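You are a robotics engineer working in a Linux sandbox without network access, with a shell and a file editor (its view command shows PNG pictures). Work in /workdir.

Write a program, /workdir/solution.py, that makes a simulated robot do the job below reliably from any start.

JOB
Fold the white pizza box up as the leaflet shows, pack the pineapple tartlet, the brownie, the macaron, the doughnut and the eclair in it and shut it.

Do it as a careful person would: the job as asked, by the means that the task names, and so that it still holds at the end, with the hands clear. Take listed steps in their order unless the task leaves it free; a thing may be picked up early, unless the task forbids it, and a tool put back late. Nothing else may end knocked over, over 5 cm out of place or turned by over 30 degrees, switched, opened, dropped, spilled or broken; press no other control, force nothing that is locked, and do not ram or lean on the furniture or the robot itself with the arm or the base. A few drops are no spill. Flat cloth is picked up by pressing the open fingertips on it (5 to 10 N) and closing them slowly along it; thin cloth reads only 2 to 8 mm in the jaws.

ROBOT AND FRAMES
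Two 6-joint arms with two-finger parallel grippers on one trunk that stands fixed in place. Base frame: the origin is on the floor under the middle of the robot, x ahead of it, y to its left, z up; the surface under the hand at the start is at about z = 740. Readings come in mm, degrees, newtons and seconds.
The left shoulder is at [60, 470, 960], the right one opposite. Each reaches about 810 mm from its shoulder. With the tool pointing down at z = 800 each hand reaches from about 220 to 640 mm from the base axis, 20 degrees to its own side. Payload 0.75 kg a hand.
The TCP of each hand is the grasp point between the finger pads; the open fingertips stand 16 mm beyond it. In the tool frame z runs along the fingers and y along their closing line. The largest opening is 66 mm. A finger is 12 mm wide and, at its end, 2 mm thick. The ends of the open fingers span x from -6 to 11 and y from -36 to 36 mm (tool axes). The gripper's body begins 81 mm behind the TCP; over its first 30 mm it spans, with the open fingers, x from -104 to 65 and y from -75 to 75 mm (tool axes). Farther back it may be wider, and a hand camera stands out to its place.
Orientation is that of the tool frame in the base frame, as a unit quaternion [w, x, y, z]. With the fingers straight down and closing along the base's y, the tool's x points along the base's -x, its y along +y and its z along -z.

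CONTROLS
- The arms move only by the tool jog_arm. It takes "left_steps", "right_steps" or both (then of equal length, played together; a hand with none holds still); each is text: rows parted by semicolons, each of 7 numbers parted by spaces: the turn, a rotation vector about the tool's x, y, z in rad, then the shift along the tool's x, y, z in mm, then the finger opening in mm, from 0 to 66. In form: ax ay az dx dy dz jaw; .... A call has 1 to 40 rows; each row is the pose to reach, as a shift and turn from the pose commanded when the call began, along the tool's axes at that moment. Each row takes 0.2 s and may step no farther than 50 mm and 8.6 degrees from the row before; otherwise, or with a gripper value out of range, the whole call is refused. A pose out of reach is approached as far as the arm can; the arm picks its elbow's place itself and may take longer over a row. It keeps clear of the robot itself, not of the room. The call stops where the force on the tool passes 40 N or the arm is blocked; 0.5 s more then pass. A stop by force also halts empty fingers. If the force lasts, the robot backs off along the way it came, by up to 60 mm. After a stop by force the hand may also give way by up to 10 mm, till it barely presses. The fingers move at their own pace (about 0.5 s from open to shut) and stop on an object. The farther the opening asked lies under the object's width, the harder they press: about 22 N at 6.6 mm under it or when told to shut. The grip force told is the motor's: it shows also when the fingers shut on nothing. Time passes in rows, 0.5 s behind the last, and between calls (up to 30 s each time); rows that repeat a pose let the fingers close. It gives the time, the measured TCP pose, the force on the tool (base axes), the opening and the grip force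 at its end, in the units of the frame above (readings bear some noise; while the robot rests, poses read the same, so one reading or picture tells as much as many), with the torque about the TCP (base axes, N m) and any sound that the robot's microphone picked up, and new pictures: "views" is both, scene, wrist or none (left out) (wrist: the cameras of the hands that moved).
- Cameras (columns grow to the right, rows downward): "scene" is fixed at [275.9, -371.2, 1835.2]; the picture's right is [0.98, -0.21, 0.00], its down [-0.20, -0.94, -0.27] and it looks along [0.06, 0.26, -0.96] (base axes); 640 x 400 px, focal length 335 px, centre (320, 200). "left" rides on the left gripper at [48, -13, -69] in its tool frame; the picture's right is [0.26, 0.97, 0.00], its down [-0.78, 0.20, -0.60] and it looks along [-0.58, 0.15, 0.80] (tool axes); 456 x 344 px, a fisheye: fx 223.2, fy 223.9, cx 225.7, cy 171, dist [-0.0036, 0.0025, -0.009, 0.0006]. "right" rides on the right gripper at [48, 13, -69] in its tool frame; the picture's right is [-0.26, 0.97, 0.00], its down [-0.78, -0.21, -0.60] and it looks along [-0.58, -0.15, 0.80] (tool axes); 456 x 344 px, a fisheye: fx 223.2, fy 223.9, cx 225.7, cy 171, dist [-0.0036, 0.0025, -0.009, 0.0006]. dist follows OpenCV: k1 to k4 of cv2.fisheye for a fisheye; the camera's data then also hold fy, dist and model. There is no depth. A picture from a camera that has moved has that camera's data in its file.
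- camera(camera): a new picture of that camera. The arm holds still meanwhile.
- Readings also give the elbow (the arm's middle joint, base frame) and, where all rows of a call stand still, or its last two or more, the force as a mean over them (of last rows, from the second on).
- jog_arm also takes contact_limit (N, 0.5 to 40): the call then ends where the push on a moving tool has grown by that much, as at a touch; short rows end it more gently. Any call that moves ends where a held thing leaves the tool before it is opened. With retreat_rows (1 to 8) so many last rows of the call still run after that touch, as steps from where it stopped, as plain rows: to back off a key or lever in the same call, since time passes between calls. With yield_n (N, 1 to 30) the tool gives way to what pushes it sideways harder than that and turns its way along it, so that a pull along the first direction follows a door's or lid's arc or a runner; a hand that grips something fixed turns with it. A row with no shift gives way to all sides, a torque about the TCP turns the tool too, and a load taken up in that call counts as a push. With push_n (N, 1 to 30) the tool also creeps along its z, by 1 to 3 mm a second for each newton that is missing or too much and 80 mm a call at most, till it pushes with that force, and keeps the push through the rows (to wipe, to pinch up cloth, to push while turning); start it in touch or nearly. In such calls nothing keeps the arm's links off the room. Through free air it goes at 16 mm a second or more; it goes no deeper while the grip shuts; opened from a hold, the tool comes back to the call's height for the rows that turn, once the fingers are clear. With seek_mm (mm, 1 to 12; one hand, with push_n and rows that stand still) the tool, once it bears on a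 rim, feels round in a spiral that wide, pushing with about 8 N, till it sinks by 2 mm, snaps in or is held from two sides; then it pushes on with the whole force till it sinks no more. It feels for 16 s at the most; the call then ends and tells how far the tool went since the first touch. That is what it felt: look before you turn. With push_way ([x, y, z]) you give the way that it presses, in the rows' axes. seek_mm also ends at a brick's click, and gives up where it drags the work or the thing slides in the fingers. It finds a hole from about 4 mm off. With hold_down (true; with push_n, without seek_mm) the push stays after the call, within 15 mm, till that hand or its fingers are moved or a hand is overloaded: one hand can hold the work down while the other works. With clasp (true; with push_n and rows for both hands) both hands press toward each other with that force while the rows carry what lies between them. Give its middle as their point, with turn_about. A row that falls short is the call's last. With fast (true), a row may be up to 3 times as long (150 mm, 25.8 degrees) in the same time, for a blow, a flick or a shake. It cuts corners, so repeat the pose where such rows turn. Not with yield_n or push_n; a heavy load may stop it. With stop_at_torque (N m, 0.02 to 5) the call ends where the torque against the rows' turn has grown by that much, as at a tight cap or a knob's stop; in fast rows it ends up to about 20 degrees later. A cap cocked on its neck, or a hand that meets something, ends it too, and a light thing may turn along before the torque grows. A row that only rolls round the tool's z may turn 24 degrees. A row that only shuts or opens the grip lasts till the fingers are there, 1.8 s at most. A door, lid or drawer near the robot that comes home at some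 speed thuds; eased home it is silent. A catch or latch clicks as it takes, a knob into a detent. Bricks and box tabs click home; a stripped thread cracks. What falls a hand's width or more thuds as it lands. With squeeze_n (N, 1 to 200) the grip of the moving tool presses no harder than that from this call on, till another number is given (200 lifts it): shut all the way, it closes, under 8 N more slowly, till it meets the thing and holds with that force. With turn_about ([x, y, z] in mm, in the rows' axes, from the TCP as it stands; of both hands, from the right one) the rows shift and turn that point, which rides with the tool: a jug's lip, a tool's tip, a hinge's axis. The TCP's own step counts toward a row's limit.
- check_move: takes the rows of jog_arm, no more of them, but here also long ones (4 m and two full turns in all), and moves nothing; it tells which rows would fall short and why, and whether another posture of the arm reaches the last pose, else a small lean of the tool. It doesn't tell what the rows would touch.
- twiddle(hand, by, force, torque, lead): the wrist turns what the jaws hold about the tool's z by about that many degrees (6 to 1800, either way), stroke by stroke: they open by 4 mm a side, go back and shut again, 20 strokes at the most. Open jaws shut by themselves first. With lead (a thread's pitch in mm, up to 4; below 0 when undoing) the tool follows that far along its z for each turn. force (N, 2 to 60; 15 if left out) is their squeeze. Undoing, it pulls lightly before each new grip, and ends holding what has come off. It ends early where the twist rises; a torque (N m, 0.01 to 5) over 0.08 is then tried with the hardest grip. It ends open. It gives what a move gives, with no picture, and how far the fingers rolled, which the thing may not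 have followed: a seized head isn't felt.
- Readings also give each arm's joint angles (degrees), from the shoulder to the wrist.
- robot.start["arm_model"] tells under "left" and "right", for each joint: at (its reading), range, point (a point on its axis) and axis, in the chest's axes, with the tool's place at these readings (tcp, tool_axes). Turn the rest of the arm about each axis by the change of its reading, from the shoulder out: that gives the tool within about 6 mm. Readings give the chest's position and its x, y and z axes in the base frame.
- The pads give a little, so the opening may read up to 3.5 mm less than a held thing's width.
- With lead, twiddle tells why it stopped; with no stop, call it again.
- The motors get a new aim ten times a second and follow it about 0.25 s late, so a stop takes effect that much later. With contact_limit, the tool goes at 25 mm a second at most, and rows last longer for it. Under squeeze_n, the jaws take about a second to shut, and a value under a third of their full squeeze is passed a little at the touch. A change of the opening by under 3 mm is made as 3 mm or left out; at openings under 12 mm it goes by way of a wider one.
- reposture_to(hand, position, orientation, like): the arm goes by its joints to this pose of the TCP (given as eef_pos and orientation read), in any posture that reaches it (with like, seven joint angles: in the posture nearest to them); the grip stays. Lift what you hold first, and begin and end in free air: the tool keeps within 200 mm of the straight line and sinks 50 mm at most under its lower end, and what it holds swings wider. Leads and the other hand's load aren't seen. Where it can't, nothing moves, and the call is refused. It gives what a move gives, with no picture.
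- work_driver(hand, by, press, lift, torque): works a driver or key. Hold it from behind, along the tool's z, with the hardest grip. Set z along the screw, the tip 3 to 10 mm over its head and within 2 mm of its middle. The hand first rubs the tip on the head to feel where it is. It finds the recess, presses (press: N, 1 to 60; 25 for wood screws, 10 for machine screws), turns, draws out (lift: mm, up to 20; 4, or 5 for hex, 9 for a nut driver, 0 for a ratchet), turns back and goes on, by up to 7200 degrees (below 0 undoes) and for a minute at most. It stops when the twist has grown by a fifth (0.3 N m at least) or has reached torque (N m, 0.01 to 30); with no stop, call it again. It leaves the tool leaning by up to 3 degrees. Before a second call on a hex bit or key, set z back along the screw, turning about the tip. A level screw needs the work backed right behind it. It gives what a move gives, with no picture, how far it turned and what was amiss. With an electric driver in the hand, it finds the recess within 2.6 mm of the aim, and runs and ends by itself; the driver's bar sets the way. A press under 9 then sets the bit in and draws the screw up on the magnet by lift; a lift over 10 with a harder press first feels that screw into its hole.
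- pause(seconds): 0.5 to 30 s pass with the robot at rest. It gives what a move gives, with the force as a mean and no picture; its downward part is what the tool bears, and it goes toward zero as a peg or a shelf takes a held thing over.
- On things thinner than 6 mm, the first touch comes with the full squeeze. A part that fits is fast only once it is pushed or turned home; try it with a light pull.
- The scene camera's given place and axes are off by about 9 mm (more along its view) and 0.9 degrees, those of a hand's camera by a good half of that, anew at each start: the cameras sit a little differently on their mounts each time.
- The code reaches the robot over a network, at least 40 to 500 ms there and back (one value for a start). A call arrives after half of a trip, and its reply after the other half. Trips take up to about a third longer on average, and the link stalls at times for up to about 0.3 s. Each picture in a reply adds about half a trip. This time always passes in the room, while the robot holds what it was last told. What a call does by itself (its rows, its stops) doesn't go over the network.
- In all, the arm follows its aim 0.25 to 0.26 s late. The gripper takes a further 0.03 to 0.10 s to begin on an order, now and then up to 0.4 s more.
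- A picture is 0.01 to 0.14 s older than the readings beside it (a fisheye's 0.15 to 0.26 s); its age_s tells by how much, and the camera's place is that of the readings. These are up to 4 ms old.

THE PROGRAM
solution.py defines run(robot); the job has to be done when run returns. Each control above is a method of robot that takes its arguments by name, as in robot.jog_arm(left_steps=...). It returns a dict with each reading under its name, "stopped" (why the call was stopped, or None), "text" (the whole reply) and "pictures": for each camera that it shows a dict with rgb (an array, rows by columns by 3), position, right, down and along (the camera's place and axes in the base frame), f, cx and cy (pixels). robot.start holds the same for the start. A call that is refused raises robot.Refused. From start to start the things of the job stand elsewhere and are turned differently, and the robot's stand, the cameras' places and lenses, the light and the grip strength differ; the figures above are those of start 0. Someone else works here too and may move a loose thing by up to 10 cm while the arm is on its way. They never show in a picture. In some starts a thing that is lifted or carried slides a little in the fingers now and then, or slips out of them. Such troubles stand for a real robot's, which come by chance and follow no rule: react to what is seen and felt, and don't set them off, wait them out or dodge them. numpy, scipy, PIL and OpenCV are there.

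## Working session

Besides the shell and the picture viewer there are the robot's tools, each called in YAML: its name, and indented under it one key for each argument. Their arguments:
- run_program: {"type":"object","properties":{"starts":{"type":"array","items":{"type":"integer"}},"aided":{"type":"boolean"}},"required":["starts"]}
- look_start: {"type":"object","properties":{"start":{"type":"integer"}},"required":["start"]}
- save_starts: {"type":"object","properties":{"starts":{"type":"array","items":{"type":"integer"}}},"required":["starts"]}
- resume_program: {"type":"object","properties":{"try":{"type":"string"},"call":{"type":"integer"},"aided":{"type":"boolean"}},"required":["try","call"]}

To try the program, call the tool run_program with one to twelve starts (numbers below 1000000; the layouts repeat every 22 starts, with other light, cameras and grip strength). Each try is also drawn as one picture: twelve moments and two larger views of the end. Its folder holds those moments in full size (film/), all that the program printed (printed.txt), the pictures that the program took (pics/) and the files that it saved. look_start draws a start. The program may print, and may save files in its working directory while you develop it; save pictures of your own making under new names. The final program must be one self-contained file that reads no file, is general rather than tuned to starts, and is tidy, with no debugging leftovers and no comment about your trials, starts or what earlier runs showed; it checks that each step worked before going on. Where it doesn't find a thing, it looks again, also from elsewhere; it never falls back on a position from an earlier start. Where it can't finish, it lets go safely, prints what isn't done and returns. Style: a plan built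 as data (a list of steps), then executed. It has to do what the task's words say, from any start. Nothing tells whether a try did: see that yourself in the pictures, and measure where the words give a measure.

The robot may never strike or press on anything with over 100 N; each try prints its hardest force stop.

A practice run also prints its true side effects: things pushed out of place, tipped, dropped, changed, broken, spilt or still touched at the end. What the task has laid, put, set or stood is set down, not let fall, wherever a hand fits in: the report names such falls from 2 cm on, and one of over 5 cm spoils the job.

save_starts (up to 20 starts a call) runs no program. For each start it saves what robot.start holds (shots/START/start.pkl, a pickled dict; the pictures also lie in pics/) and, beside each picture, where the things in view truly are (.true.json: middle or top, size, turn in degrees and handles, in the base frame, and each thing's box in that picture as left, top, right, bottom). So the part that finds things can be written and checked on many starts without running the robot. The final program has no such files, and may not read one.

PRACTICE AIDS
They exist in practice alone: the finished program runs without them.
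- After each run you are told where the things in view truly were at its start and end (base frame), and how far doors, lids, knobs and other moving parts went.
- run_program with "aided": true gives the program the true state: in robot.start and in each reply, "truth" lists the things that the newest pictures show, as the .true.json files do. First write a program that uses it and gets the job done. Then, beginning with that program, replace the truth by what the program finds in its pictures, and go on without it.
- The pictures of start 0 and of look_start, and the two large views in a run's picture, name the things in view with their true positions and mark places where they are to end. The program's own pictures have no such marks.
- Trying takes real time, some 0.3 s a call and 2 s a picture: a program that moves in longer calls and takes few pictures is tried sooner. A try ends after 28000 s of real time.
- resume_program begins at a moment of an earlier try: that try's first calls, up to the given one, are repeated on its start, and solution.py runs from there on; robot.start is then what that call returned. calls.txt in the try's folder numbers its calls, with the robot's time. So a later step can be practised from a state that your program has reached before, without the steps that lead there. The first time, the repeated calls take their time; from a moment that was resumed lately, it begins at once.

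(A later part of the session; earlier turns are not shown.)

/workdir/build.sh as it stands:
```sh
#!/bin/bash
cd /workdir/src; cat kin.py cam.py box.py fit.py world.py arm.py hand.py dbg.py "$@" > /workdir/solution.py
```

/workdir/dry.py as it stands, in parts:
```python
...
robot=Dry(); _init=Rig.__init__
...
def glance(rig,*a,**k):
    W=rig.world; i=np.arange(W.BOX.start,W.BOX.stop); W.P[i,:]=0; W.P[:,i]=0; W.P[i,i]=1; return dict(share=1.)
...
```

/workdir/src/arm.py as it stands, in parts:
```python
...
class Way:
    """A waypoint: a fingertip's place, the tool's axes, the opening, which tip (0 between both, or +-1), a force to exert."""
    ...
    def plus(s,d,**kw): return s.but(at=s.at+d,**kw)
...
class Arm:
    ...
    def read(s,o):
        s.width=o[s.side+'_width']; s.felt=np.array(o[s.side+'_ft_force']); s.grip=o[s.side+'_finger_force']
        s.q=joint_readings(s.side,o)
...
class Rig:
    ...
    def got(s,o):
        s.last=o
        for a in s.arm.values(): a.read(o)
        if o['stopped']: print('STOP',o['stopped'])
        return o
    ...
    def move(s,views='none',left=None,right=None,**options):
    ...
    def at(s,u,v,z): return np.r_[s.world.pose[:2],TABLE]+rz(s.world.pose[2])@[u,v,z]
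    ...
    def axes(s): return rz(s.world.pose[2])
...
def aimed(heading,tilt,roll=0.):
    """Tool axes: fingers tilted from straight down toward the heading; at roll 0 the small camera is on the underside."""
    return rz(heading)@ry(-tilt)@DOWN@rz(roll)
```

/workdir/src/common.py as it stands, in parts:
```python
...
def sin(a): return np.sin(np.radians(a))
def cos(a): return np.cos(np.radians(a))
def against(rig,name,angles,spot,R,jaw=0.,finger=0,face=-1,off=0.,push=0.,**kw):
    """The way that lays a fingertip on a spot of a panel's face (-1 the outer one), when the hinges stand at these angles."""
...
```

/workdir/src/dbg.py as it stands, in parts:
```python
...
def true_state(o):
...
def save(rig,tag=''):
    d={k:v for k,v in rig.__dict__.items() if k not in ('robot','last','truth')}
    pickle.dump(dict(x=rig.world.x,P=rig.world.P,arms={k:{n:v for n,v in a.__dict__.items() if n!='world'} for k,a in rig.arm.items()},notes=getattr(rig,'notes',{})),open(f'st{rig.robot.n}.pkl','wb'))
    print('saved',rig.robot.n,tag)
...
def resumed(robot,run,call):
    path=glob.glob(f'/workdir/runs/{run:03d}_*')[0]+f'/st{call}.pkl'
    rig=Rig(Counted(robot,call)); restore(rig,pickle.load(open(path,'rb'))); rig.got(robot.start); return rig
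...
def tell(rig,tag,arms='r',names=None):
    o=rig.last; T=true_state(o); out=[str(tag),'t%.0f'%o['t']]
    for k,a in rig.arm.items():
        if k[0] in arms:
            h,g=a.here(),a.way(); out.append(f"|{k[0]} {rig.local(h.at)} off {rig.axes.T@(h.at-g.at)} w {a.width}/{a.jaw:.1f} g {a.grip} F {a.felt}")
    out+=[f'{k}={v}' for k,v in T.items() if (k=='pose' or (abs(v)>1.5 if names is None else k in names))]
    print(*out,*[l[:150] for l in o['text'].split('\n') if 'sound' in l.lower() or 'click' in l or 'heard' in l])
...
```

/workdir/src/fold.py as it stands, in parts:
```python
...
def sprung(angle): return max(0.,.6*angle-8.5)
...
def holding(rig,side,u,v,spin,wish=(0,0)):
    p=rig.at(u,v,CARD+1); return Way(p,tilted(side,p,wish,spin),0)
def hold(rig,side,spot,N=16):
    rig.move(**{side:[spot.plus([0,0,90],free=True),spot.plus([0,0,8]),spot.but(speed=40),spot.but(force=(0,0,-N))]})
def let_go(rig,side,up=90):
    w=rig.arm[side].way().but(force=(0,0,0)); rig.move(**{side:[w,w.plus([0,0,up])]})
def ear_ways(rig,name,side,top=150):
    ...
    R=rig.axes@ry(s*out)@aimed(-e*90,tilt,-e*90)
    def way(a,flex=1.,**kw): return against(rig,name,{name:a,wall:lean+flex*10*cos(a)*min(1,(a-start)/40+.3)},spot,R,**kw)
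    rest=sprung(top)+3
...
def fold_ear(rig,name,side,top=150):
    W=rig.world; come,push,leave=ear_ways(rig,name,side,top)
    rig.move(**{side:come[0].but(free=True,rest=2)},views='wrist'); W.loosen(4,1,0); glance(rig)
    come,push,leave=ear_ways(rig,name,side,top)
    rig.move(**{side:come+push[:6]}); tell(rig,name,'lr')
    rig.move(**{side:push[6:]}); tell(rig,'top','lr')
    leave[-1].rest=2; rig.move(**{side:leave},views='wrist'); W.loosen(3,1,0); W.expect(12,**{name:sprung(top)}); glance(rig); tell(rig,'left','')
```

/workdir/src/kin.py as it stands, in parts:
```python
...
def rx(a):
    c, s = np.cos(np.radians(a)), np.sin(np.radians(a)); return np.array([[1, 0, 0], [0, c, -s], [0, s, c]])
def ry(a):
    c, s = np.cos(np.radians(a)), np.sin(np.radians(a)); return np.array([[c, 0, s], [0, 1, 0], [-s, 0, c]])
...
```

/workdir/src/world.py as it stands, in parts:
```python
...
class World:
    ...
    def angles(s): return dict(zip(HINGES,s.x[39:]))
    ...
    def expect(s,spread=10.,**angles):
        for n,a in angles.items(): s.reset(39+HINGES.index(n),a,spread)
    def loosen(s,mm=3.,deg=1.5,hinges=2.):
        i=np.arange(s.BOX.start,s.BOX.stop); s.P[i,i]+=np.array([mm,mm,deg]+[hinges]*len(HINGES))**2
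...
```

View /workdir/runs/041_start10/film.png

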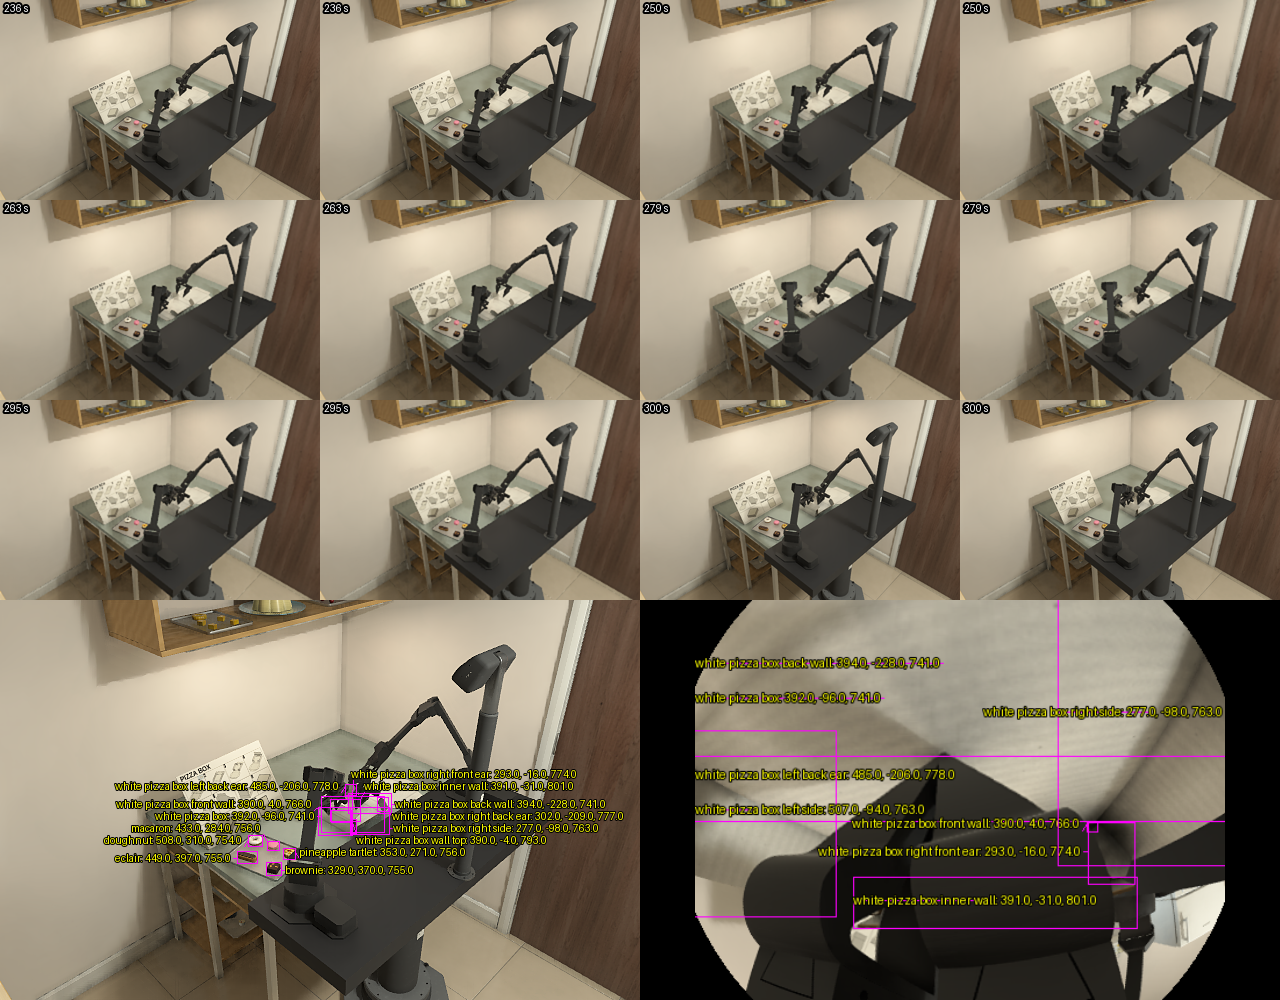

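```bash
cd /workdir
cut -c1-300 runs/032_start10/printed.txt | sed 's/|l [^|]*|/|/'
```

```text
seen [ 449.3 -106.8   -3.1] {'sideN': 72} [(76, np.float64(0.78))] [445.0, -102.0, 741.0, -3.0, 0]
held t153 |r [-128.3  -60.3   38.1] off [-1.4 -0.3 -0.4] w 48.3/50.0 g 0.0 F [-0.7 -1.1  4.3] pose=[445.0, -102.0, 741.0, -3.0, 0] sideN=72.0
want 145 t157 |r [-70.8 -60.1  29.6] off [-0.5 -0.1  3.8] w 49.0/50.0 g 1.4 F [-14.7 -10.3  11.4] pose=[445.0, -102.0, 741.0, -3.0, 0] bearN=-8.6 sideN=139.5 fearN=-8.6
off t159 |r [-129.3  -58.8   39.6] off [-0.2  1.2  1.8] w 48.3/50.0 g 0.0 F [ 8.7  8.2 -5.3] pose=[445.0, -102.0, 741.0, -3.0, 0] sideN=76.4
saved 55 
later t163 |r [-130.2  -59.4   39.7] off [-1.1  0.6  2. ] w 48.3/50.0 g 0.1 F [ 7.2  6.6 -5. ] pose=[445.0, -102.0, 741.0, -3.0, 0] sideN=76.4
want 160 t166 |r [-68.5 -59.7  25.1] off [-3.2  0.3  8.2] w 49.7/50.0 g 3.8 F [-17.2 -11.5  22. ] pose=[446.0, -102.0, 741.0, -3.0, 0] bearN=-22.6 sideN=145.8 fearN=-22.7
off t168 |r [-118.1  -59.4   40.8] off [3.8 0.6 0.7] w 48.3/50.0 g 0.1 F [10.6  8.8 -6.3] pose=[446.0, -102.0, 741.0, -3.0, 0] sideN=81.1 bearN=-10.5 fearN=-10.5
saved 58 
later t172 |r [-118.8  -59.3   41.4] off [3.1 0.7 1.3] w 48.3/50.0 g 0.0 F [ 8.3  6.8 -5.4] pose=[446.0, -102.0, 741.0, -3.0, 0] sideN=81.0 bearN=-10.5 fearN=-10.5
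STOP stopped in row 17 (right hand): the force on the tool passed its limit at 40 N (the readings are from after the stop); the commanded pose is now the measured one
Traceback (most recent call last):
  File "solution.py", line 526, in run
    rig.move(right=[push(x,P=min((x-th)*.2,3)) for x in np.r_[np.arange(th,top,6),top]]); tell(rig,'want %.0f'%top,'lr')
    ~~~~~~~~^^^^^^^^^^^^^^^^^^^^^^^^^^^^^^^^^^^^^^^^^^^^^^^^^^^^^^^^^^^^^^^^^^^^^^^^^^^^
  File "solution.py", line 383, in move
    raise Stopped(o['stopped'] or 'a row fell short')
<run_path>.Stopped: stopped in row 17 (right hand): the force on the tool passed its limit at 40 N (the readings are from after the stop); the commanded pose is now the measured one
```

```bash
cd /workdir && cat > src/e17.py <<'EOF'
def run(robot):
    rig=resumed(robot,32,55); W=rig.world; side='right'; arm=rig.arm[side]; s=-1; v=-60; name='sideN'; Lw=51.2; N=('sideN','fearN','bearN')
    def push(th,d=12,P=0.,A=0.,out=0.,D=0.,**kw):
        lean=-3; along=np.array([-cos(th),sin(th)]); normal=np.array([sin(th),cos(th)])
        pad=min(90+lean-5.6,180); down=np.array([cos(max(pad,th)),-sin(max(pad,th))])
        p=Lw*along-1.4*normal+d*down+[-out,1.4]; f=P*normal-A*along
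        return Way(rig.at(s*(101.6-p[0]),v,max(p[1],0)+.8),rig.axes@ry(-s*lean)@rx(10)@aimed(0,0,90),50,s,rig.axes@[-s*f[0],0,f[1]-D],**kw)
    th=76
    for top,wait in ((143,0),(143,20)):
        rig.move(right=[push(x,P=min((x-th)*.2,3)) for x in np.r_[np.arange(th,top,6),top]],views='wrist'); tell(rig,'want %.0f'%top,'r',N)
        if wait: rig.got(rig.robot.pause(seconds=wait)); tell(rig,'held','r',N)
        rig.move(right=[push(x,out=o) for x,o in zip(np.linspace(top,72,8)[1:],(0,0,0,0,3,6,10))],views='wrist'); tell(rig,'off','',N)
        th=true_state(rig.last)[name]
    save(rig)
    for x in (th-8,th-16,th-25):
        rig.move(right=[push(x,out=50-3)]); tell(rig,'back %.0f'%x,'',N)
        rig.move(right=[push(th,out=20)]); tell(rig,'free','',N)
    for top in (95,110):
        rig.move(right=[push(x,P=1) for x in np.r_[np.arange(70,top,6),top]]); tell(rig,'want %.0f'%top,'',N)
        rig.move(right=[push(80,out=3),push(70,out=10)]); tell(rig,'off','',N)
EOF
./build.sh common.py fold.py e17.py; python dry.py
```

```text
Traceback (most recent call last):
  File "/workdir/dry.py", line 57, in <module>
    g['run'](robot); print('time',round(robot.t),'calls',robot.calls,'pics',robot.pics)
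    ~~~~~~~~^^^^^^^
  File "solution.py", line 634, in run
    th=true_state(rig.last)[name]
       ~~~~~~~~~~~~~~~~~~~~^^^^^^
KeyError: 'sideN'
```

resume_program:
  try: "032_start10"
  call: 55
  aided: true

```text
start 10: the program ran to its end; ended at 203 s after 15 calls; force stops 0; side effects: sweets box is still touched; picture: runs/042_start10/film.png
truly, at the start (base frame, mm): white pizza box middle [426.0, -47.0, 741.0], turned 176.0 degrees; pineapple tartlet middle [353.0, 271.0, 756.0], turned -76.0 degrees; white pizza box inside top [426.0, -49.0, 743.0], turned 176.0 degrees; brownie middle [329.0, 370.0, 755.0], turned -64.0 degrees; macaron middle [433.0, 284.0, 756.0], turned -76.0 degrees; doughnut middle [508.0, 310.0, 754.0], turned -76.0 degrees; eclair middle [449.0, 397.0, 755.0], turned -68.0 degrees; white pizza box right side middle [299.0, -37.0, 741.0], turned to 0.0 degrees (shut 90.0, open 0.0); white pizza box right front ear middle [310.0, 95.0, 741.0], turned to -0.0 degrees (shut 90.0, open 0.0); white pizza box front wall middle [436.0, 85.0, 741.0], turned to -0.0 degrees (shut 90.0, open 0.0); white pizza box wall top middle [439.0, 113.0, 741.0], turned to -0.0 degrees (shut 90.0, open 0.0); white pizza box right back ear middle [289.0, -169.0, 741.0], turned to 0.0 degrees (shut 90.0, open 0.0); white pizza box inner wall middle [441.0, 142.0, 741.0], turned to 0.0 degrees (shut 90.0, open 0.0); baking tray middle [417.0, 338.0, 746.0], turned -76.0 degrees; white pizza box back wall middle [416.0, -179.0, 741.0], turned to -0.0 degrees (shut 90.0, open 0.0); white pizza box left side middle [553.0, -57.0, 741.0], turned to 0.0 degrees (shut 90.0, open 0.0)
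truly, at the end (base frame, mm): white pizza box middle [446.0, -102.0, 741.0], turned 177.0 degrees; pineapple tartlet middle [353.0, 271.0, 756.0], turned -76.0 degrees; white pizza box inside top [446.0, -104.0, 743.0], turned 177.0 degrees; brownie middle [329.0, 370.0, 755.0], turned -64.0 degrees; macaron middle [433.0, 284.0, 756.0], turned -76.0 degrees; doughnut middle [508.0, 310.0, 754.0], turned -76.0 degrees; eclair middle [449.0, 397.0, 755.0], turned -68.0 degrees; white pizza box front wall middle [452.0, 30.0, 742.0], turned to 0.0 degrees (shut 90.0, open 0.0); white pizza box right back ear middle [335.0, -228.0, 767.0], turned to -0.8 degrees (shut 90.0, open 0.0); white pizza box right side middle [342.0, -97.0, 767.0], turned to 84.2 degrees (shut 90.0, open 0.0); white pizza box wall top middle [454.0, 59.0, 742.0], turned to 0.2 degrees (shut 90.0, open 0.0); white pizza box right front ear middle [348.0, 36.0, 767.0], turned to -0.8 degrees (shut 90.0, open 0.0); white pizza box inner wall middle [455.0, 87.0, 742.0], turned to -0.0 degrees (shut 90.0, open 0.0); white pizza box back wall middle [439.0, -234.0, 741.0], turned to 0.0 degrees (shut 90.0, open 0.0); white pizza box left front ear middle [579.0, 24.0, 742.0], turned to 0.3 degrees (shut 90.0, open 0.0); white pizza box left side middle [573.0, -108.0, 742.0], turned to 0.2 degrees (shut 90.0, open 0.0)
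truly, parts that move: white pizza box right side turns from 90 (shut) to 0 (open) degrees: 0 at the start, 0 to 141.3 on the way, 84.2 at the end; white pizza box right front ear turns from 90 (shut) to 0 (open) degrees: -0 at the start, -13.8 to 0.2 on the way, -0.8 at the end; white pizza box front wall turns from 90 (shut) to 0 (open) degrees: -0 at the start, -0 to 0.4 on the way, 0 at the end; white pizza box wall top turns from 90 (shut) to 0 (open) degrees: -0 at the start, -0 to 0.5 on the way, 0.2 at the end; white pizza box right back ear turns from 90 (shut) to 0 (open) degrees: 0 at the start, -13.8 to 0.2 on the way, -0.8 at the end; white pizza box inner wall turns from 90 (shut) to 0 (open) degrees: 0 at the start, 0 to 0 on the way, -0 at the end; white pizza box back wall turns from 90 (shut) to 0 (open) degrees: -0 at the start, -0 to 0.2 on the way, 0 at the end; white pizza box left side turns from 90 (shut) to 0 (open) degrees: 0 at the start, 0 to 0.2 on the way, 0.2 at the end
want 143 t162 |r [-72.5 -59.6  29.1] off [-1.4  0.4  2.2] w 49.0/50.0 g 2.4 F [-16.4  -8.3  10.2] pose=[445.0, -102.0, 741.0, -3.0, 0] sideN=138.3 bearN=-6.5 fearN=-6.5
off t164 pose=[445.0, -102.0, 741.0, -3.0, 0] sideN=78.2 bearN=-1.0 fearN=-1.0
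want 143 t168 |r [-72.3 -60.2  29.1] off [-1.1 -0.2  2.2] w 49.0/50.0 g 2.5 F [-14.9  -9.7   9.7] pose=[445.0, -102.0, 741.0, -3.0, 0] bearN=-6.0 sideN=138.4 fearN=-6.0
held t188 |r [-70.4 -59.6  27.7] off [0.7 0.4 0.8] w 49.0/50.0 g 2.2 F [-7.3 -5.8  9.6] pose=[446.0, -102.0, 741.0, -3.0, 0] bearN=-13.8 sideN=141.3 fearN=-13.8
off t190 pose=[446.0, -102.0, 741.0, -3.0, 0] bearN=-0.8 sideN=84.2 fearN=-0.8
saved 60 
back 76 t192 pose=[446.0, -102.0, 741.0, -3.0, 0] bearN=-0.8 sideN=74.3 fearN=-0.8
free t193 pose=[446.0, -102.0, 741.0, -3.0, 0] bearN=-0.8 sideN=73.5 fearN=-0.8
back 68 t194 pose=[446.0, -102.0, 741.0, -3.0, 0] bearN=-0.8 sideN=65.1 fearN=-0.8
free t195 pose=[446.0, -102.0, 741.0, -3.0, 0] bearN=-0.8 sideN=67.7 fearN=-0.8
back 59 t196 pose=[446.0, -102.0, 741.0, -3.0, 0] bearN=-0.8 sideN=56.2 fearN=-0.8
free t197 pose=[446.0, -102.0, 741.0, -3.0, 0] bearN=-0.8 sideN=67.6 fearN=-0.8
want 95 t198 pose=[446.0, -102.0, 741.0, -3.0, 0] bearN=-0.8 sideN=92.9 fearN=-0.8
off t199 pose=[446.0, -102.0, 741.0, -3.0, 0] bearN=-0.8 sideN=84.2 fearN=-0.8
want 110 t202 pose=[446.0, -102.0, 741.0, -3.0, 0] bearN=-0.8 sideN=107.6 fearN=-0.8
off t203 pose=[446.0, -102.0, 741.0, -3.0, 0] bearN=-0.8 sideN=84.3 fearN=-0.8
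```

```bash
cd /workdir
python - <<'EOF'
s=open('src/fold.py').read()
s=s.replace("wall:lean+flex*10*cos(a)*min(1,(a-start)/40+.3)","wall:lean+flex*np.interp(a,[0,40,100,150],[2,7,5,-4])")
s+='''def press_side(rig,name,side,v,top,seconds=0,force=2):
    W=rig.world; s=1 if name=='sideF' else -1; start=W.angles[name]
    R=rig.axes@(rx(10)@aimed(0,0,-90) if side=='right' else aimed(-90,38 if s>0 else 15,180)); outer=int(np.sign(s*rig.axes[:,0]@R[:,1]))
    way=lambda a,**kw:against(rig,name,{name:a},(s*139,v),R,45,outer,**kw)
    rig.move(**{side:[way(start-8,off=5).plus([0,0,45],free=True),way(start-8,off=5,speed=80)]+
        [way(a,push=min(force,(a-start)*.1),speed=60) for a in np.linspace(start,top,2+int((top-start)/8))]}); tell(rig,'top',side[0])
    if seconds: rig.got(rig.robot.pause(seconds=seconds)); tell(rig,'held',side[0])
    rest=84; rig.move(**{side:[way(a) for a in np.linspace(top,rest,2+int((top-rest)/15))[1:]]+[way(rest-8,off=3),way(rest-8,off=3).plus([0,0,45],rest=2)]},views='wrist')
    W.loosen(3,1,0); W.expect(5,**{name:rest}); glance(rig); tell(rig,'off','')
'''
s=s.replace("W.expect(12,**{name:sprung(top)})","W.expect(8,**{name:sprung(top)-5,'side'+name[-1]:76})")
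open('src/fold.py','w').write(s)
EOF
cat > src/e15.py <<'EOF'
def run(robot):
    rig=resumed(robot,37,62); W=rig.world; W.expect(3,sideN=69)
    rig.move(right=[rig.arm['right'].way().plus([0,0,70]),Way([480,-230,860],aimed(0,0,-90),45,free=True)])
    hold(rig,'left',holding(rig,'left',0,55,-60,(.2,-.3)))
    for n in ('sideF','sideN'): press_side(rig,n,'right',-65,145,30,5); save(rig,n)
    for n in ('bearN','bearF'): fold_ear(rig,n,'right',160); save(rig,n)
    let_go(rig,'left'); rig.move(left=Way([430,130,860],aimed(-90,20,-90),0,free=True))
    hold(rig,'right',holding(rig,'right',0,-40,60,(.1,.15)))
    for n in ('fearF','fearN'): fold_ear(rig,n,'left',160); save(rig,n)
    for n in ('sideN','sideF'): press_side(rig,n,'left',80,93); save(rig,n)
EOF
./build.sh common.py fold.py e15.py; python dry.py
```

```text
1 hold 604 | hands-15 -3 mount/mount 8/22
2 press_side 626 | hands-15 -29 mount/mount 18/19
3 press_side 629 | hands-15 -29 mount/mount 0/12
4 press_side 626 | hands-15 -6 mount/mount 25/26
5 press_side 629 | hands-15 -6 mount/mount 0/12
22 fold_ear 619 | left platform-18 9 camera 4/13
23 fold_ear 620 | hands-15 6 rail/rail 6/7
25 press_side 626 | hands-15 8 camera/rail 21/22
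26 press_side 629 | hands-15 8 camera/rail 0/6
27 press_side 626 | hands-15 -15 camera/mount 4/19
time 95 calls 29 pics 12
```

```bash
cd /workdir && python - <<'EOF'
s=open('src/fold.py').read()
s=s.replace("R=rig.axes@(rx(10)@aimed(0,0,-90) if side=='right' else aimed(-90,38 if s>0 else 15,180)); outer=int(np.sign(s*rig.axes[:,0]@R[:,1]))",
 "R=rig.axes@(rx(10)@aimed(0,0,90) if side=='right' else aimed(-90,42 if s>0 else 20,-90)); outer=int(np.sign(s*rig.axes[:,0]@R[:,1]))*(side=='right')")
s=s.replace("(s*139,v),R,45,outer","(s*139,v),R,45*abs(outer),outer")
open('src/fold.py','w').write(s)
EOF
sed -i "s/aimed(0,0,-90),45,free/aimed(0,0,90),45,free/; s/'left',80,93/'left',88,93/" src/e15.py; ./build.sh common.py fold.py e15.py; python dry.py
```

```text
2 press_side 626 | hands-15 -6 mount/camera 18/19
3 press_side 629 | hands-15 -5 mount/camera 0/12
4 press_side 626 | hands-15 -22 mount/camera 4/26
5 press_side 629 | hands-15 9 mount/camera 0/12
22 fold_ear 619 | left platform-18 9 camera 4/13
23 fold_ear 620 | hands-15 6 rail/rail 6/7
25 press_side 626 | left platform-18 9 camera 6/12
27 press_side 626 | hands-15 -5 rail/mount 4/20
time 98 calls 29 pics 12
```

```bash
cd /workdir && cat > src/e15.py <<'EOF'
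def run(robot):
    rig=resumed(robot,37,62); W=rig.world; W.expect(3,sideN=69)
    rig.move(right=[rig.arm['right'].way().plus([0,0,70]),Way([480,-230,860],aimed(0,0,90),45,free=True)])
    hold(rig,'left',holding(rig,'left',0,80,-60,(.2,-.45)))
    for n in ('sideF','sideN'): press_side(rig,n,'right',-80,145,30,5); save(rig,n)
    for n in ('bearN','bearF'): fold_ear(rig,n,'right',160); save(rig,n)
    let_go(rig,'left'); rig.move(left=Way([330,130,860],aimed(-90,20,-90),0,free=True))
    hold(rig,'right',holding(rig,'right',0,-45,60,(.1,.25)))
    for n in 'NF': fold_ear(rig,'fear'+n,'left',160); press_side(rig,'side'+n,'left',88,93); save(rig,n)
EOF
./build.sh common.py fold.py e15.py; python dry.py
```

```text
16 hold 604 | right body 6 camera/bearN 22/23
18 fold_ear 619 | left platform-18 9 camera 4/13
21 press_side 626 | left platform-18 9 camera 6/12
time 96 calls 29 pics 12
```

```bash
cd /workdir && ls && wc -l src/*.py *.py
```

```text
build.sh
dev.py
dry.py
pics
runs
shots
solution.py
src
start0
v
   103 src/arm.py
    41 src/arm0.py
    29 src/box.py
    25 src/cam.py
    38 src/common.py
    64 src/dbg.py
    42 src/e1.py
    23 src/e10.py
    22 src/e11.py
    23 src/e12.py
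     2 src/e13.py
     4 src/e14.py
     9 src/e15.py
    16 src/e16.py
    20 src/e17.py
    31 src/e2.py
    17 src/e3.py
    21 src/e4.py
    17 src/e5.py
    29 src/e6.py
     8 src/e7.py
    13 src/e8.py
    54 src/e9.py
   161 src/fit.py
    55 src/fold.py
    29 src/front.py
    34 src/hand.py
    53 src/kin.py
    68 src/world.py
    86 dev.py
    57 dry.py
   639 solution.py
  1833 total
```

```bash
cd /workdir && for f in kin cam box world; do echo "#### $f"; cat src/$f.py; done
```

```text
#### kin
import numpy as np
from scipy.spatial.transform import Rotation as Rot

def rx(a):
    c, s = np.cos(np.radians(a)), np.sin(np.radians(a)); return np.array([[1, 0, 0], [0, c, -s], [0, s, c]])
def ry(a):
    c, s = np.cos(np.radians(a)), np.sin(np.radians(a)); return np.array([[c, 0, s], [0, 1, 0], [-s, 0, c]])
def rz(a):
    c, s = np.cos(np.radians(a)), np.sin(np.radians(a)); return np.array([[c, -s, 0], [s, c, 0], [0, 0, 1]])
def qmat(q): return Rot.from_quat([q[1],q[2],q[3],q[0]]).as_matrix()
def matq(R):
    q=Rot.from_matrix(R).as_quat(); return [float(q[3]),float(q[0]),float(q[1]),float(q[2])]
def rotvec(R): return Rot.from_matrix(R).as_rotvec()
def rotmat(w): return Rot.from_rotvec(w).as_matrix()
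def unit(v):
    v=np.asarray(v,float); return v/np.linalg.norm(v)
DOWN=np.diag([-1.,1,-1])
FLANGE=np.array([[0,0,1.],[0,1,0],[-1,0,0]])
UPPER,FORE,HAND,CRANK=305.94,300.0,199.8,11.31
LIM=np.array([[-175,175],[-104,70],[2,178],[-175,175],[-105,126],[-175,175.]])
def shoulder(side): return np.array([60,470. if side=='left' else -470.,960])
def mirror(side): return np.array([-1,1,1,-1,1,-1.]) if side=='left' else np.ones(6)
def fk(side,q,full=False):
    q=np.asarray(q)*mirror(side)
    S=shoulder(side); R1=rz(q[0])
    E=S+R1@ry(q[1]+CRANK)@[0,0,UPPER]
    R3=R1@ry(q[1]+q[2]-90); W=E+R3@[FORE,0,0]
    R4=R3@rx(q[3]); R5=R4@ry(q[4]); R=R5@rx(q[5])@FLANGE
    p=W+R[:,2]*HAND
    if full:
        ax=np.array([[0,0,1.],R1[:,1],R1[:,1],R3[:,0],R4[:,1],R5[:,0]])*mirror(side)[:,None]
        return p,R,np.array([S,S,E,W,W,W]),ax
    return p,R
def jac(side,q):
    p,R,pts,ax=fk(side,q,True)
    return np.vstack([np.cross(ax,p-pts).T,ax.T])
def ik(side,p,R,near=None):
    d=np.asarray(p)-R[:,2]*HAND-shoulder(side)
    q1=np.degrees(np.arctan2(d[1],d[0])); r=np.hypot(d[0],d[1]); D=np.hypot(r,d[2])
    c=(UPPER**2+D*D-FORE**2)/(2*UPPER*D)
    if abs(c)>=1: return None
    a=np.arctan2(r,d[2])-np.arccos(c)
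    phi=np.degrees(np.arctan2(-(d[2]-UPPER*np.cos(a)),r-UPPER*np.sin(a)))
    q2=np.degrees(a)-CRANK; q3=phi+90-q2
    M=(rz(q1)@ry(phi)).T@R@FLANGE.T
    q5=np.degrees(np.arccos(np.clip(M[0,0],-1,1)))
    q4=np.degrees(np.arctan2(M[1,0],-M[2,0])); q6=np.degrees(np.arctan2(M[0,1],M[0,2]))
    q=np.array([q1,q2,q3,q4,q5,q6])*mirror(side)
    if near is not None:
        alt=q+[0,0,0,180,0,180]; alt[4]=-alt[4]
        c=[x+360*np.round((near-x)/360) for x in (q,alt)]
        q=min(c,key=lambda x:np.abs(x-near).sum())
    return q
#### cam
import cv2
class Cam:
    """A picture with its camera: R's columns are the picture's right, down and the view direction."""
    def __init__(s,d):
        s.rgb=d.get('rgb'); s.p=np.array(d['position'],float)
        U,_,V=np.linalg.svd(np.array([d['right'],d['down'],d['along']],float).T); s.R=U@V
        s.f=np.array([d['f'],d.get('fy',d['f'])]); s.c=np.array([d['cx'],d['cy']])
        s.fish=d.get('model')=='fisheye'; s.k=np.array(d.get('dist',[0,0,0,0]),float)
    def local(s,X):
        if not s.fish: return X[...,:2]/np.maximum(X[...,2:],1e-6)*s.f+s.c
        r=np.hypot(X[...,0],X[...,1])+1e-9; t=np.arctan2(r,X[...,2]); t2=np.minimum(t,1.3)**2
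        td=t*(1+t2*(s.k[0]+t2*(s.k[1]+t2*(s.k[2]+t2*s.k[3]))))
        return X[...,:2]*(td/r)[...,None]*s.f+s.c
    def project(s,P): return s.local((np.asarray(P,float)-s.p)@s.R)
    def ray_local(s,uv):
        m=(np.asarray(uv,float)-s.c)/s.f
        if not s.fish:
            v=np.concatenate([m,np.ones_like(m[...,:1])],-1); return v/np.linalg.norm(v,axis=-1,keepdims=True)
        td=np.linalg.norm(m,axis=-1)+1e-9; t=td.copy()
        for _ in range(5):
            t2=t*t; t=td/(1+t2*(s.k[0]+t2*(s.k[1]+t2*(s.k[2]+t2*s.k[3]))))
        return np.concatenate([m*(np.sin(t)/td)[...,None],np.cos(t)[...,None]],-1)
    def ray(s,uv): return s.ray_local(uv)@s.R.T
    def ground(s,uv,z):
        r=s.ray(uv); return s.p+r*((z-s.p[2])/r[...,2])[...,None]
#### box
TABLE,CARD=740.0,2.8
def _panels():
    P={}
    def add(name,parent,at,out,poly,free):
        out=np.array([*out,0.]); P[name]=dict(parent=parent,at=np.array([*at,0.]),out=out,axis=np.cross(out,[0,0,1.]),
              poly=np.array([[*p,0.] for p in poly]),free=free)
    add('base',None,(0,0),(0,1),[(-101.6,-106.6),(101.6,-106.6),(101.6,106.6),(-101.6,106.6)],[])
    add('front','base',(0,106.6),(0,1),[(-101.6,106.6),(101.6,106.6),(101.6,157.6),(-101.6,157.6)],[1,3])
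    add('top','front',(0,157.6),(0,1),[(-98.5,157.6),(98.5,157.6),(98.5,164.4),(-98.5,164.4)],[])
    add('inner','top',(0,164.4),(0,1),[(-98.5,164.4),(98.5,164.4),(96.4,213.1),(-96.4,213.1)],[1,2,3])
    add('back','base',(0,-106.6),(0,-1),[(-101.6,-106.6),(101.6,-106.6),(101.6,-157.7),(-101.6,-157.7)],[1,3])
    add('lid','back',(0,-157.7),(0,-1),[(-97,-157.7),(97,-157.7),(97,-361.3),(-97,-361.3)],[])
    add('lip','lid',(0,-361.3),(0,-1),[(-93,-361.3),(93,-361.3),(81,-405),(-81,-405)],[1,2,3])
    for n,s in (('N',-1),('F',1)):
        m=lambda pts:[(s*u,v) for u,v in pts]
        add('side'+n,'base',(s*101.6,0),(s,0),m([(101.6,-103.3),(101.6,103.3),(152.8,103.3),(152.8,-103.3)]),[2])
        add('fear'+n,'side'+n,(s*127.7,103.3),(0,1),m([(103.5,103.3),(150.9,103.3),(150.9,143),(141.6,162.9),(103.5,162.9)]),[1,2,3,4])
        add('bear'+n,'side'+n,(s*127.7,-103.3),(0,-1),m([(103.5,-103.3),(151.2,-103.3),(151.2,-141.5),(142,-161.2),(103.5,-161.2)]),[1,2,3,4])
        add('wing'+n,'lid',(s*97,-260),(s,0),m([(97,-355.5),(97,-162),(113,-171),(129,-188.5),(140.8,-212),(140.8,-338.5)]),[1,2,3,4,5])
    return P
PANELS=_panels()
HINGES=[n for n in PANELS if n!='base']
def frames(pose,angles):
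    """Rotation and shift of each panel, from the flat blank's coordinates to the base frame."""
    F={'base':(rz(pose[2]),np.array([pose[0],pose[1],TABLE+CARD/2]))}
    for n in HINGES:
        p=PANELS[n]; R0,t0=F[p['parent']]; R=rotmat(p['axis']*np.radians(angles.get(n,0.)))
        F[n]=(R0@R,t0+R0@(p['at']-R@p['at']))
    return F
#### world
def nominal_mount(s):
    U,_,V=np.linalg.svd(np.array([[.2564*s,.9665,0],[-.7757,.2061*s,-.5965],[-.5767,.1525*s,.8026]]).T)
    return np.array([48,-12.7*s,-69.3]),U@V
MOUNT={'left':nominal_mount(1),'right':nominal_mount(-1)}
def joint_readings(side,o):
    q=np.delete(o[side+'_joint angles'],2); p,R=fk(side,q); J=jac(side,q)[:3]*np.pi/180
    return q+np.linalg.lstsq(J,np.array(o[side+'_eef_pos'])-p,rcond=None)[0]
class World:
    """What is known of the arms' errors, the cameras' mounts and the box, as a mean and a covariance."""
    PART={'left':slice(0,15),'right':slice(15,30),'scene':slice(30,36)}
    BOX=slice(36,39+len(HINGES))
    def __init__(s):
        arm=[1,.7,.7,2.5,2.5,2.5]+[4,4,3]+[5,5,5,.5,.5,.5]
        s.x=np.zeros(s.BOX.stop); s.P=np.diag(np.array(arm+arm+[7,7,10,.7,.7,.7]+[20,20,5]+[.3]*len(HINGES))**2.)
    @property
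    def pose(s): return s.x[36:39].copy()
    @property
    def angles(s): return dict(zip(HINGES,s.x[39:]))
    def spread(s,name): i=39+HINGES.index(name); return np.sqrt(s.P[i,i])
    def reset(s,i,value,spread):
        s.x[i]=value; s.P[i,:]=0; s.P[:,i]=0; s.P[i,i]=spread**2
    def expect(s,spread=10.,**angles):
        for n,a in angles.items(): s.reset(39+HINGES.index(n),a,spread)
    def loosen(s,mm=3.,deg=1.5,hinges=2.):
        i=np.arange(s.BOX.start,s.BOX.stop); s.P[i,i]+=np.array([mm,mm,deg]+[hinges]*len(HINGES))**2
    def tool(s,side,q,x=None):
        c=(s.x if x is None else x)[s.PART[side]]; p,R=fk(side,q+c[:6]); return p+c[6:9],R
    def solve(s,side,p,R,near=None):
        c=s.x[s.PART[side]]; q=ik(side,p-c[6:9],R,near); return None if q is None else q-c[:6]
    def camera(s,name,cam,q,x):
        c=x[s.PART[name]]
        if name=='scene': return moved(cam,c[:3],c[3:])
        p,R=s.tool(name,q,x); out=moved(cam,0,np.zeros(3)); at,axes=MOUNT[name]
        out.p=p+R@(at+c[9:12]); out.R=R@rotmat(np.radians(c[12:]))@axes
        return out
    def see_fingers(s,side,cam,width):
        own=moved(cam,0,np.zeros(3)); own.p,own.R=MOUNT[side]
        i=np.arange(len(s.x))[s.PART[side]][9:]; P,T,S=finger_marks(width); grey=cam.rgb.astype(np.float32).mean(2)
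        m=s.x[i].copy(); info=np.linalg.inv(s.P[np.ix_(i,i)]); at=lambda m:moved(own,m[:3],m[3:]).project
        for reach in (22,10,4,2):
            uv=at(m)(P); n=(at(m)(P+.1*T)-uv)[:,::-1]*[1,-1]; n/=np.linalg.norm(n,axis=1)[:,None]
            n*=np.sign(((uv-at(m)(S))*n).sum(1))[:,None]
            off=np.arange(-reach-4,reach+4.01,.25); prof=sample(grey,uv[:,None]+n[:,None]*off[None,:,None])
            rise=ndimage.gaussian_filter1d(prof,3,axis=1,order=1)[:,16:-16]*(prof[:,4:-28]<.45*np.percentile(grey,90))
            r=off[16:-16][rise.argmax(1)]; J=np.array([((at(m+.02*e)(P)-uv)*n).sum(1)/.02 for e in np.eye(6)]).T; d=np.zeros(6)
            for sigma in np.geomspace(reach,max(reach/5,.5),5):
                w=(rise.max(1)>2)/(1+((r-J@d)/sigma)**2)**2; H=J.T@(J*w[:,None])/max(sigma,1.)**2+info
                d=np.linalg.solve(H,J.T@(w*r)/max(sigma,1.)**2-info@(m-s.x[i]))
            m+=d
        if w.mean()>.5: s.condition(np.eye(len(s.x))[i],s.P[np.ix_(i,i)],m-s.x[i],np.linalg.inv(H))
        return w.mean()
    def condition(s,A,S,change,C):
        K=s.P@A.T@np.linalg.inv(S); s.x=s.x+K@change; s.P=s.P-K@(S-C)@K.T; s.P=(s.P+s.P.T)/2
    def see(s,shots,skip=(),least=.5):
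        """shots: (camera's name, Cam, joint readings). Brings the knowledge in line with the pictures."""
        for n,c,q in shots: prepare(c)
        cams=[s.camera(n,c,q,s.x) for n,c,q in shots]; k=6*len(cams)
        A=np.zeros((k+3+len(HINGES),len(s.x))); A[k:,s.BOX]=np.eye(3+len(HINGES))
        for j,(n,c,q) in enumerate(shots):
            for i in np.arange(len(s.x))[s.PART[n]]:
                y=s.x.copy(); y[i]+=.05; d=s.camera(n,c,q,y)
                A[6*j:6*j+6,i]=np.r_[d.p-cams[j].p,np.degrees(rotvec(d.R@cams[j].R.T))]/.05
        S=A@s.P@A.T+np.diag(np.r_[np.tile([.6]*3+[.15]*3,len(cams)),np.full(3+len(HINGES),.01)]**2)
        y0=np.r_[np.zeros(k),s.x[s.BOX]]
        fit=adjust(cams,y0,S,skip)
        if fit: fit['cams']=unpack(cams,fit['y'])[0]
        if fit and fit['share']>least: s.condition(A,S,fit['y']-y0,fit['cov'])
        return fit
```

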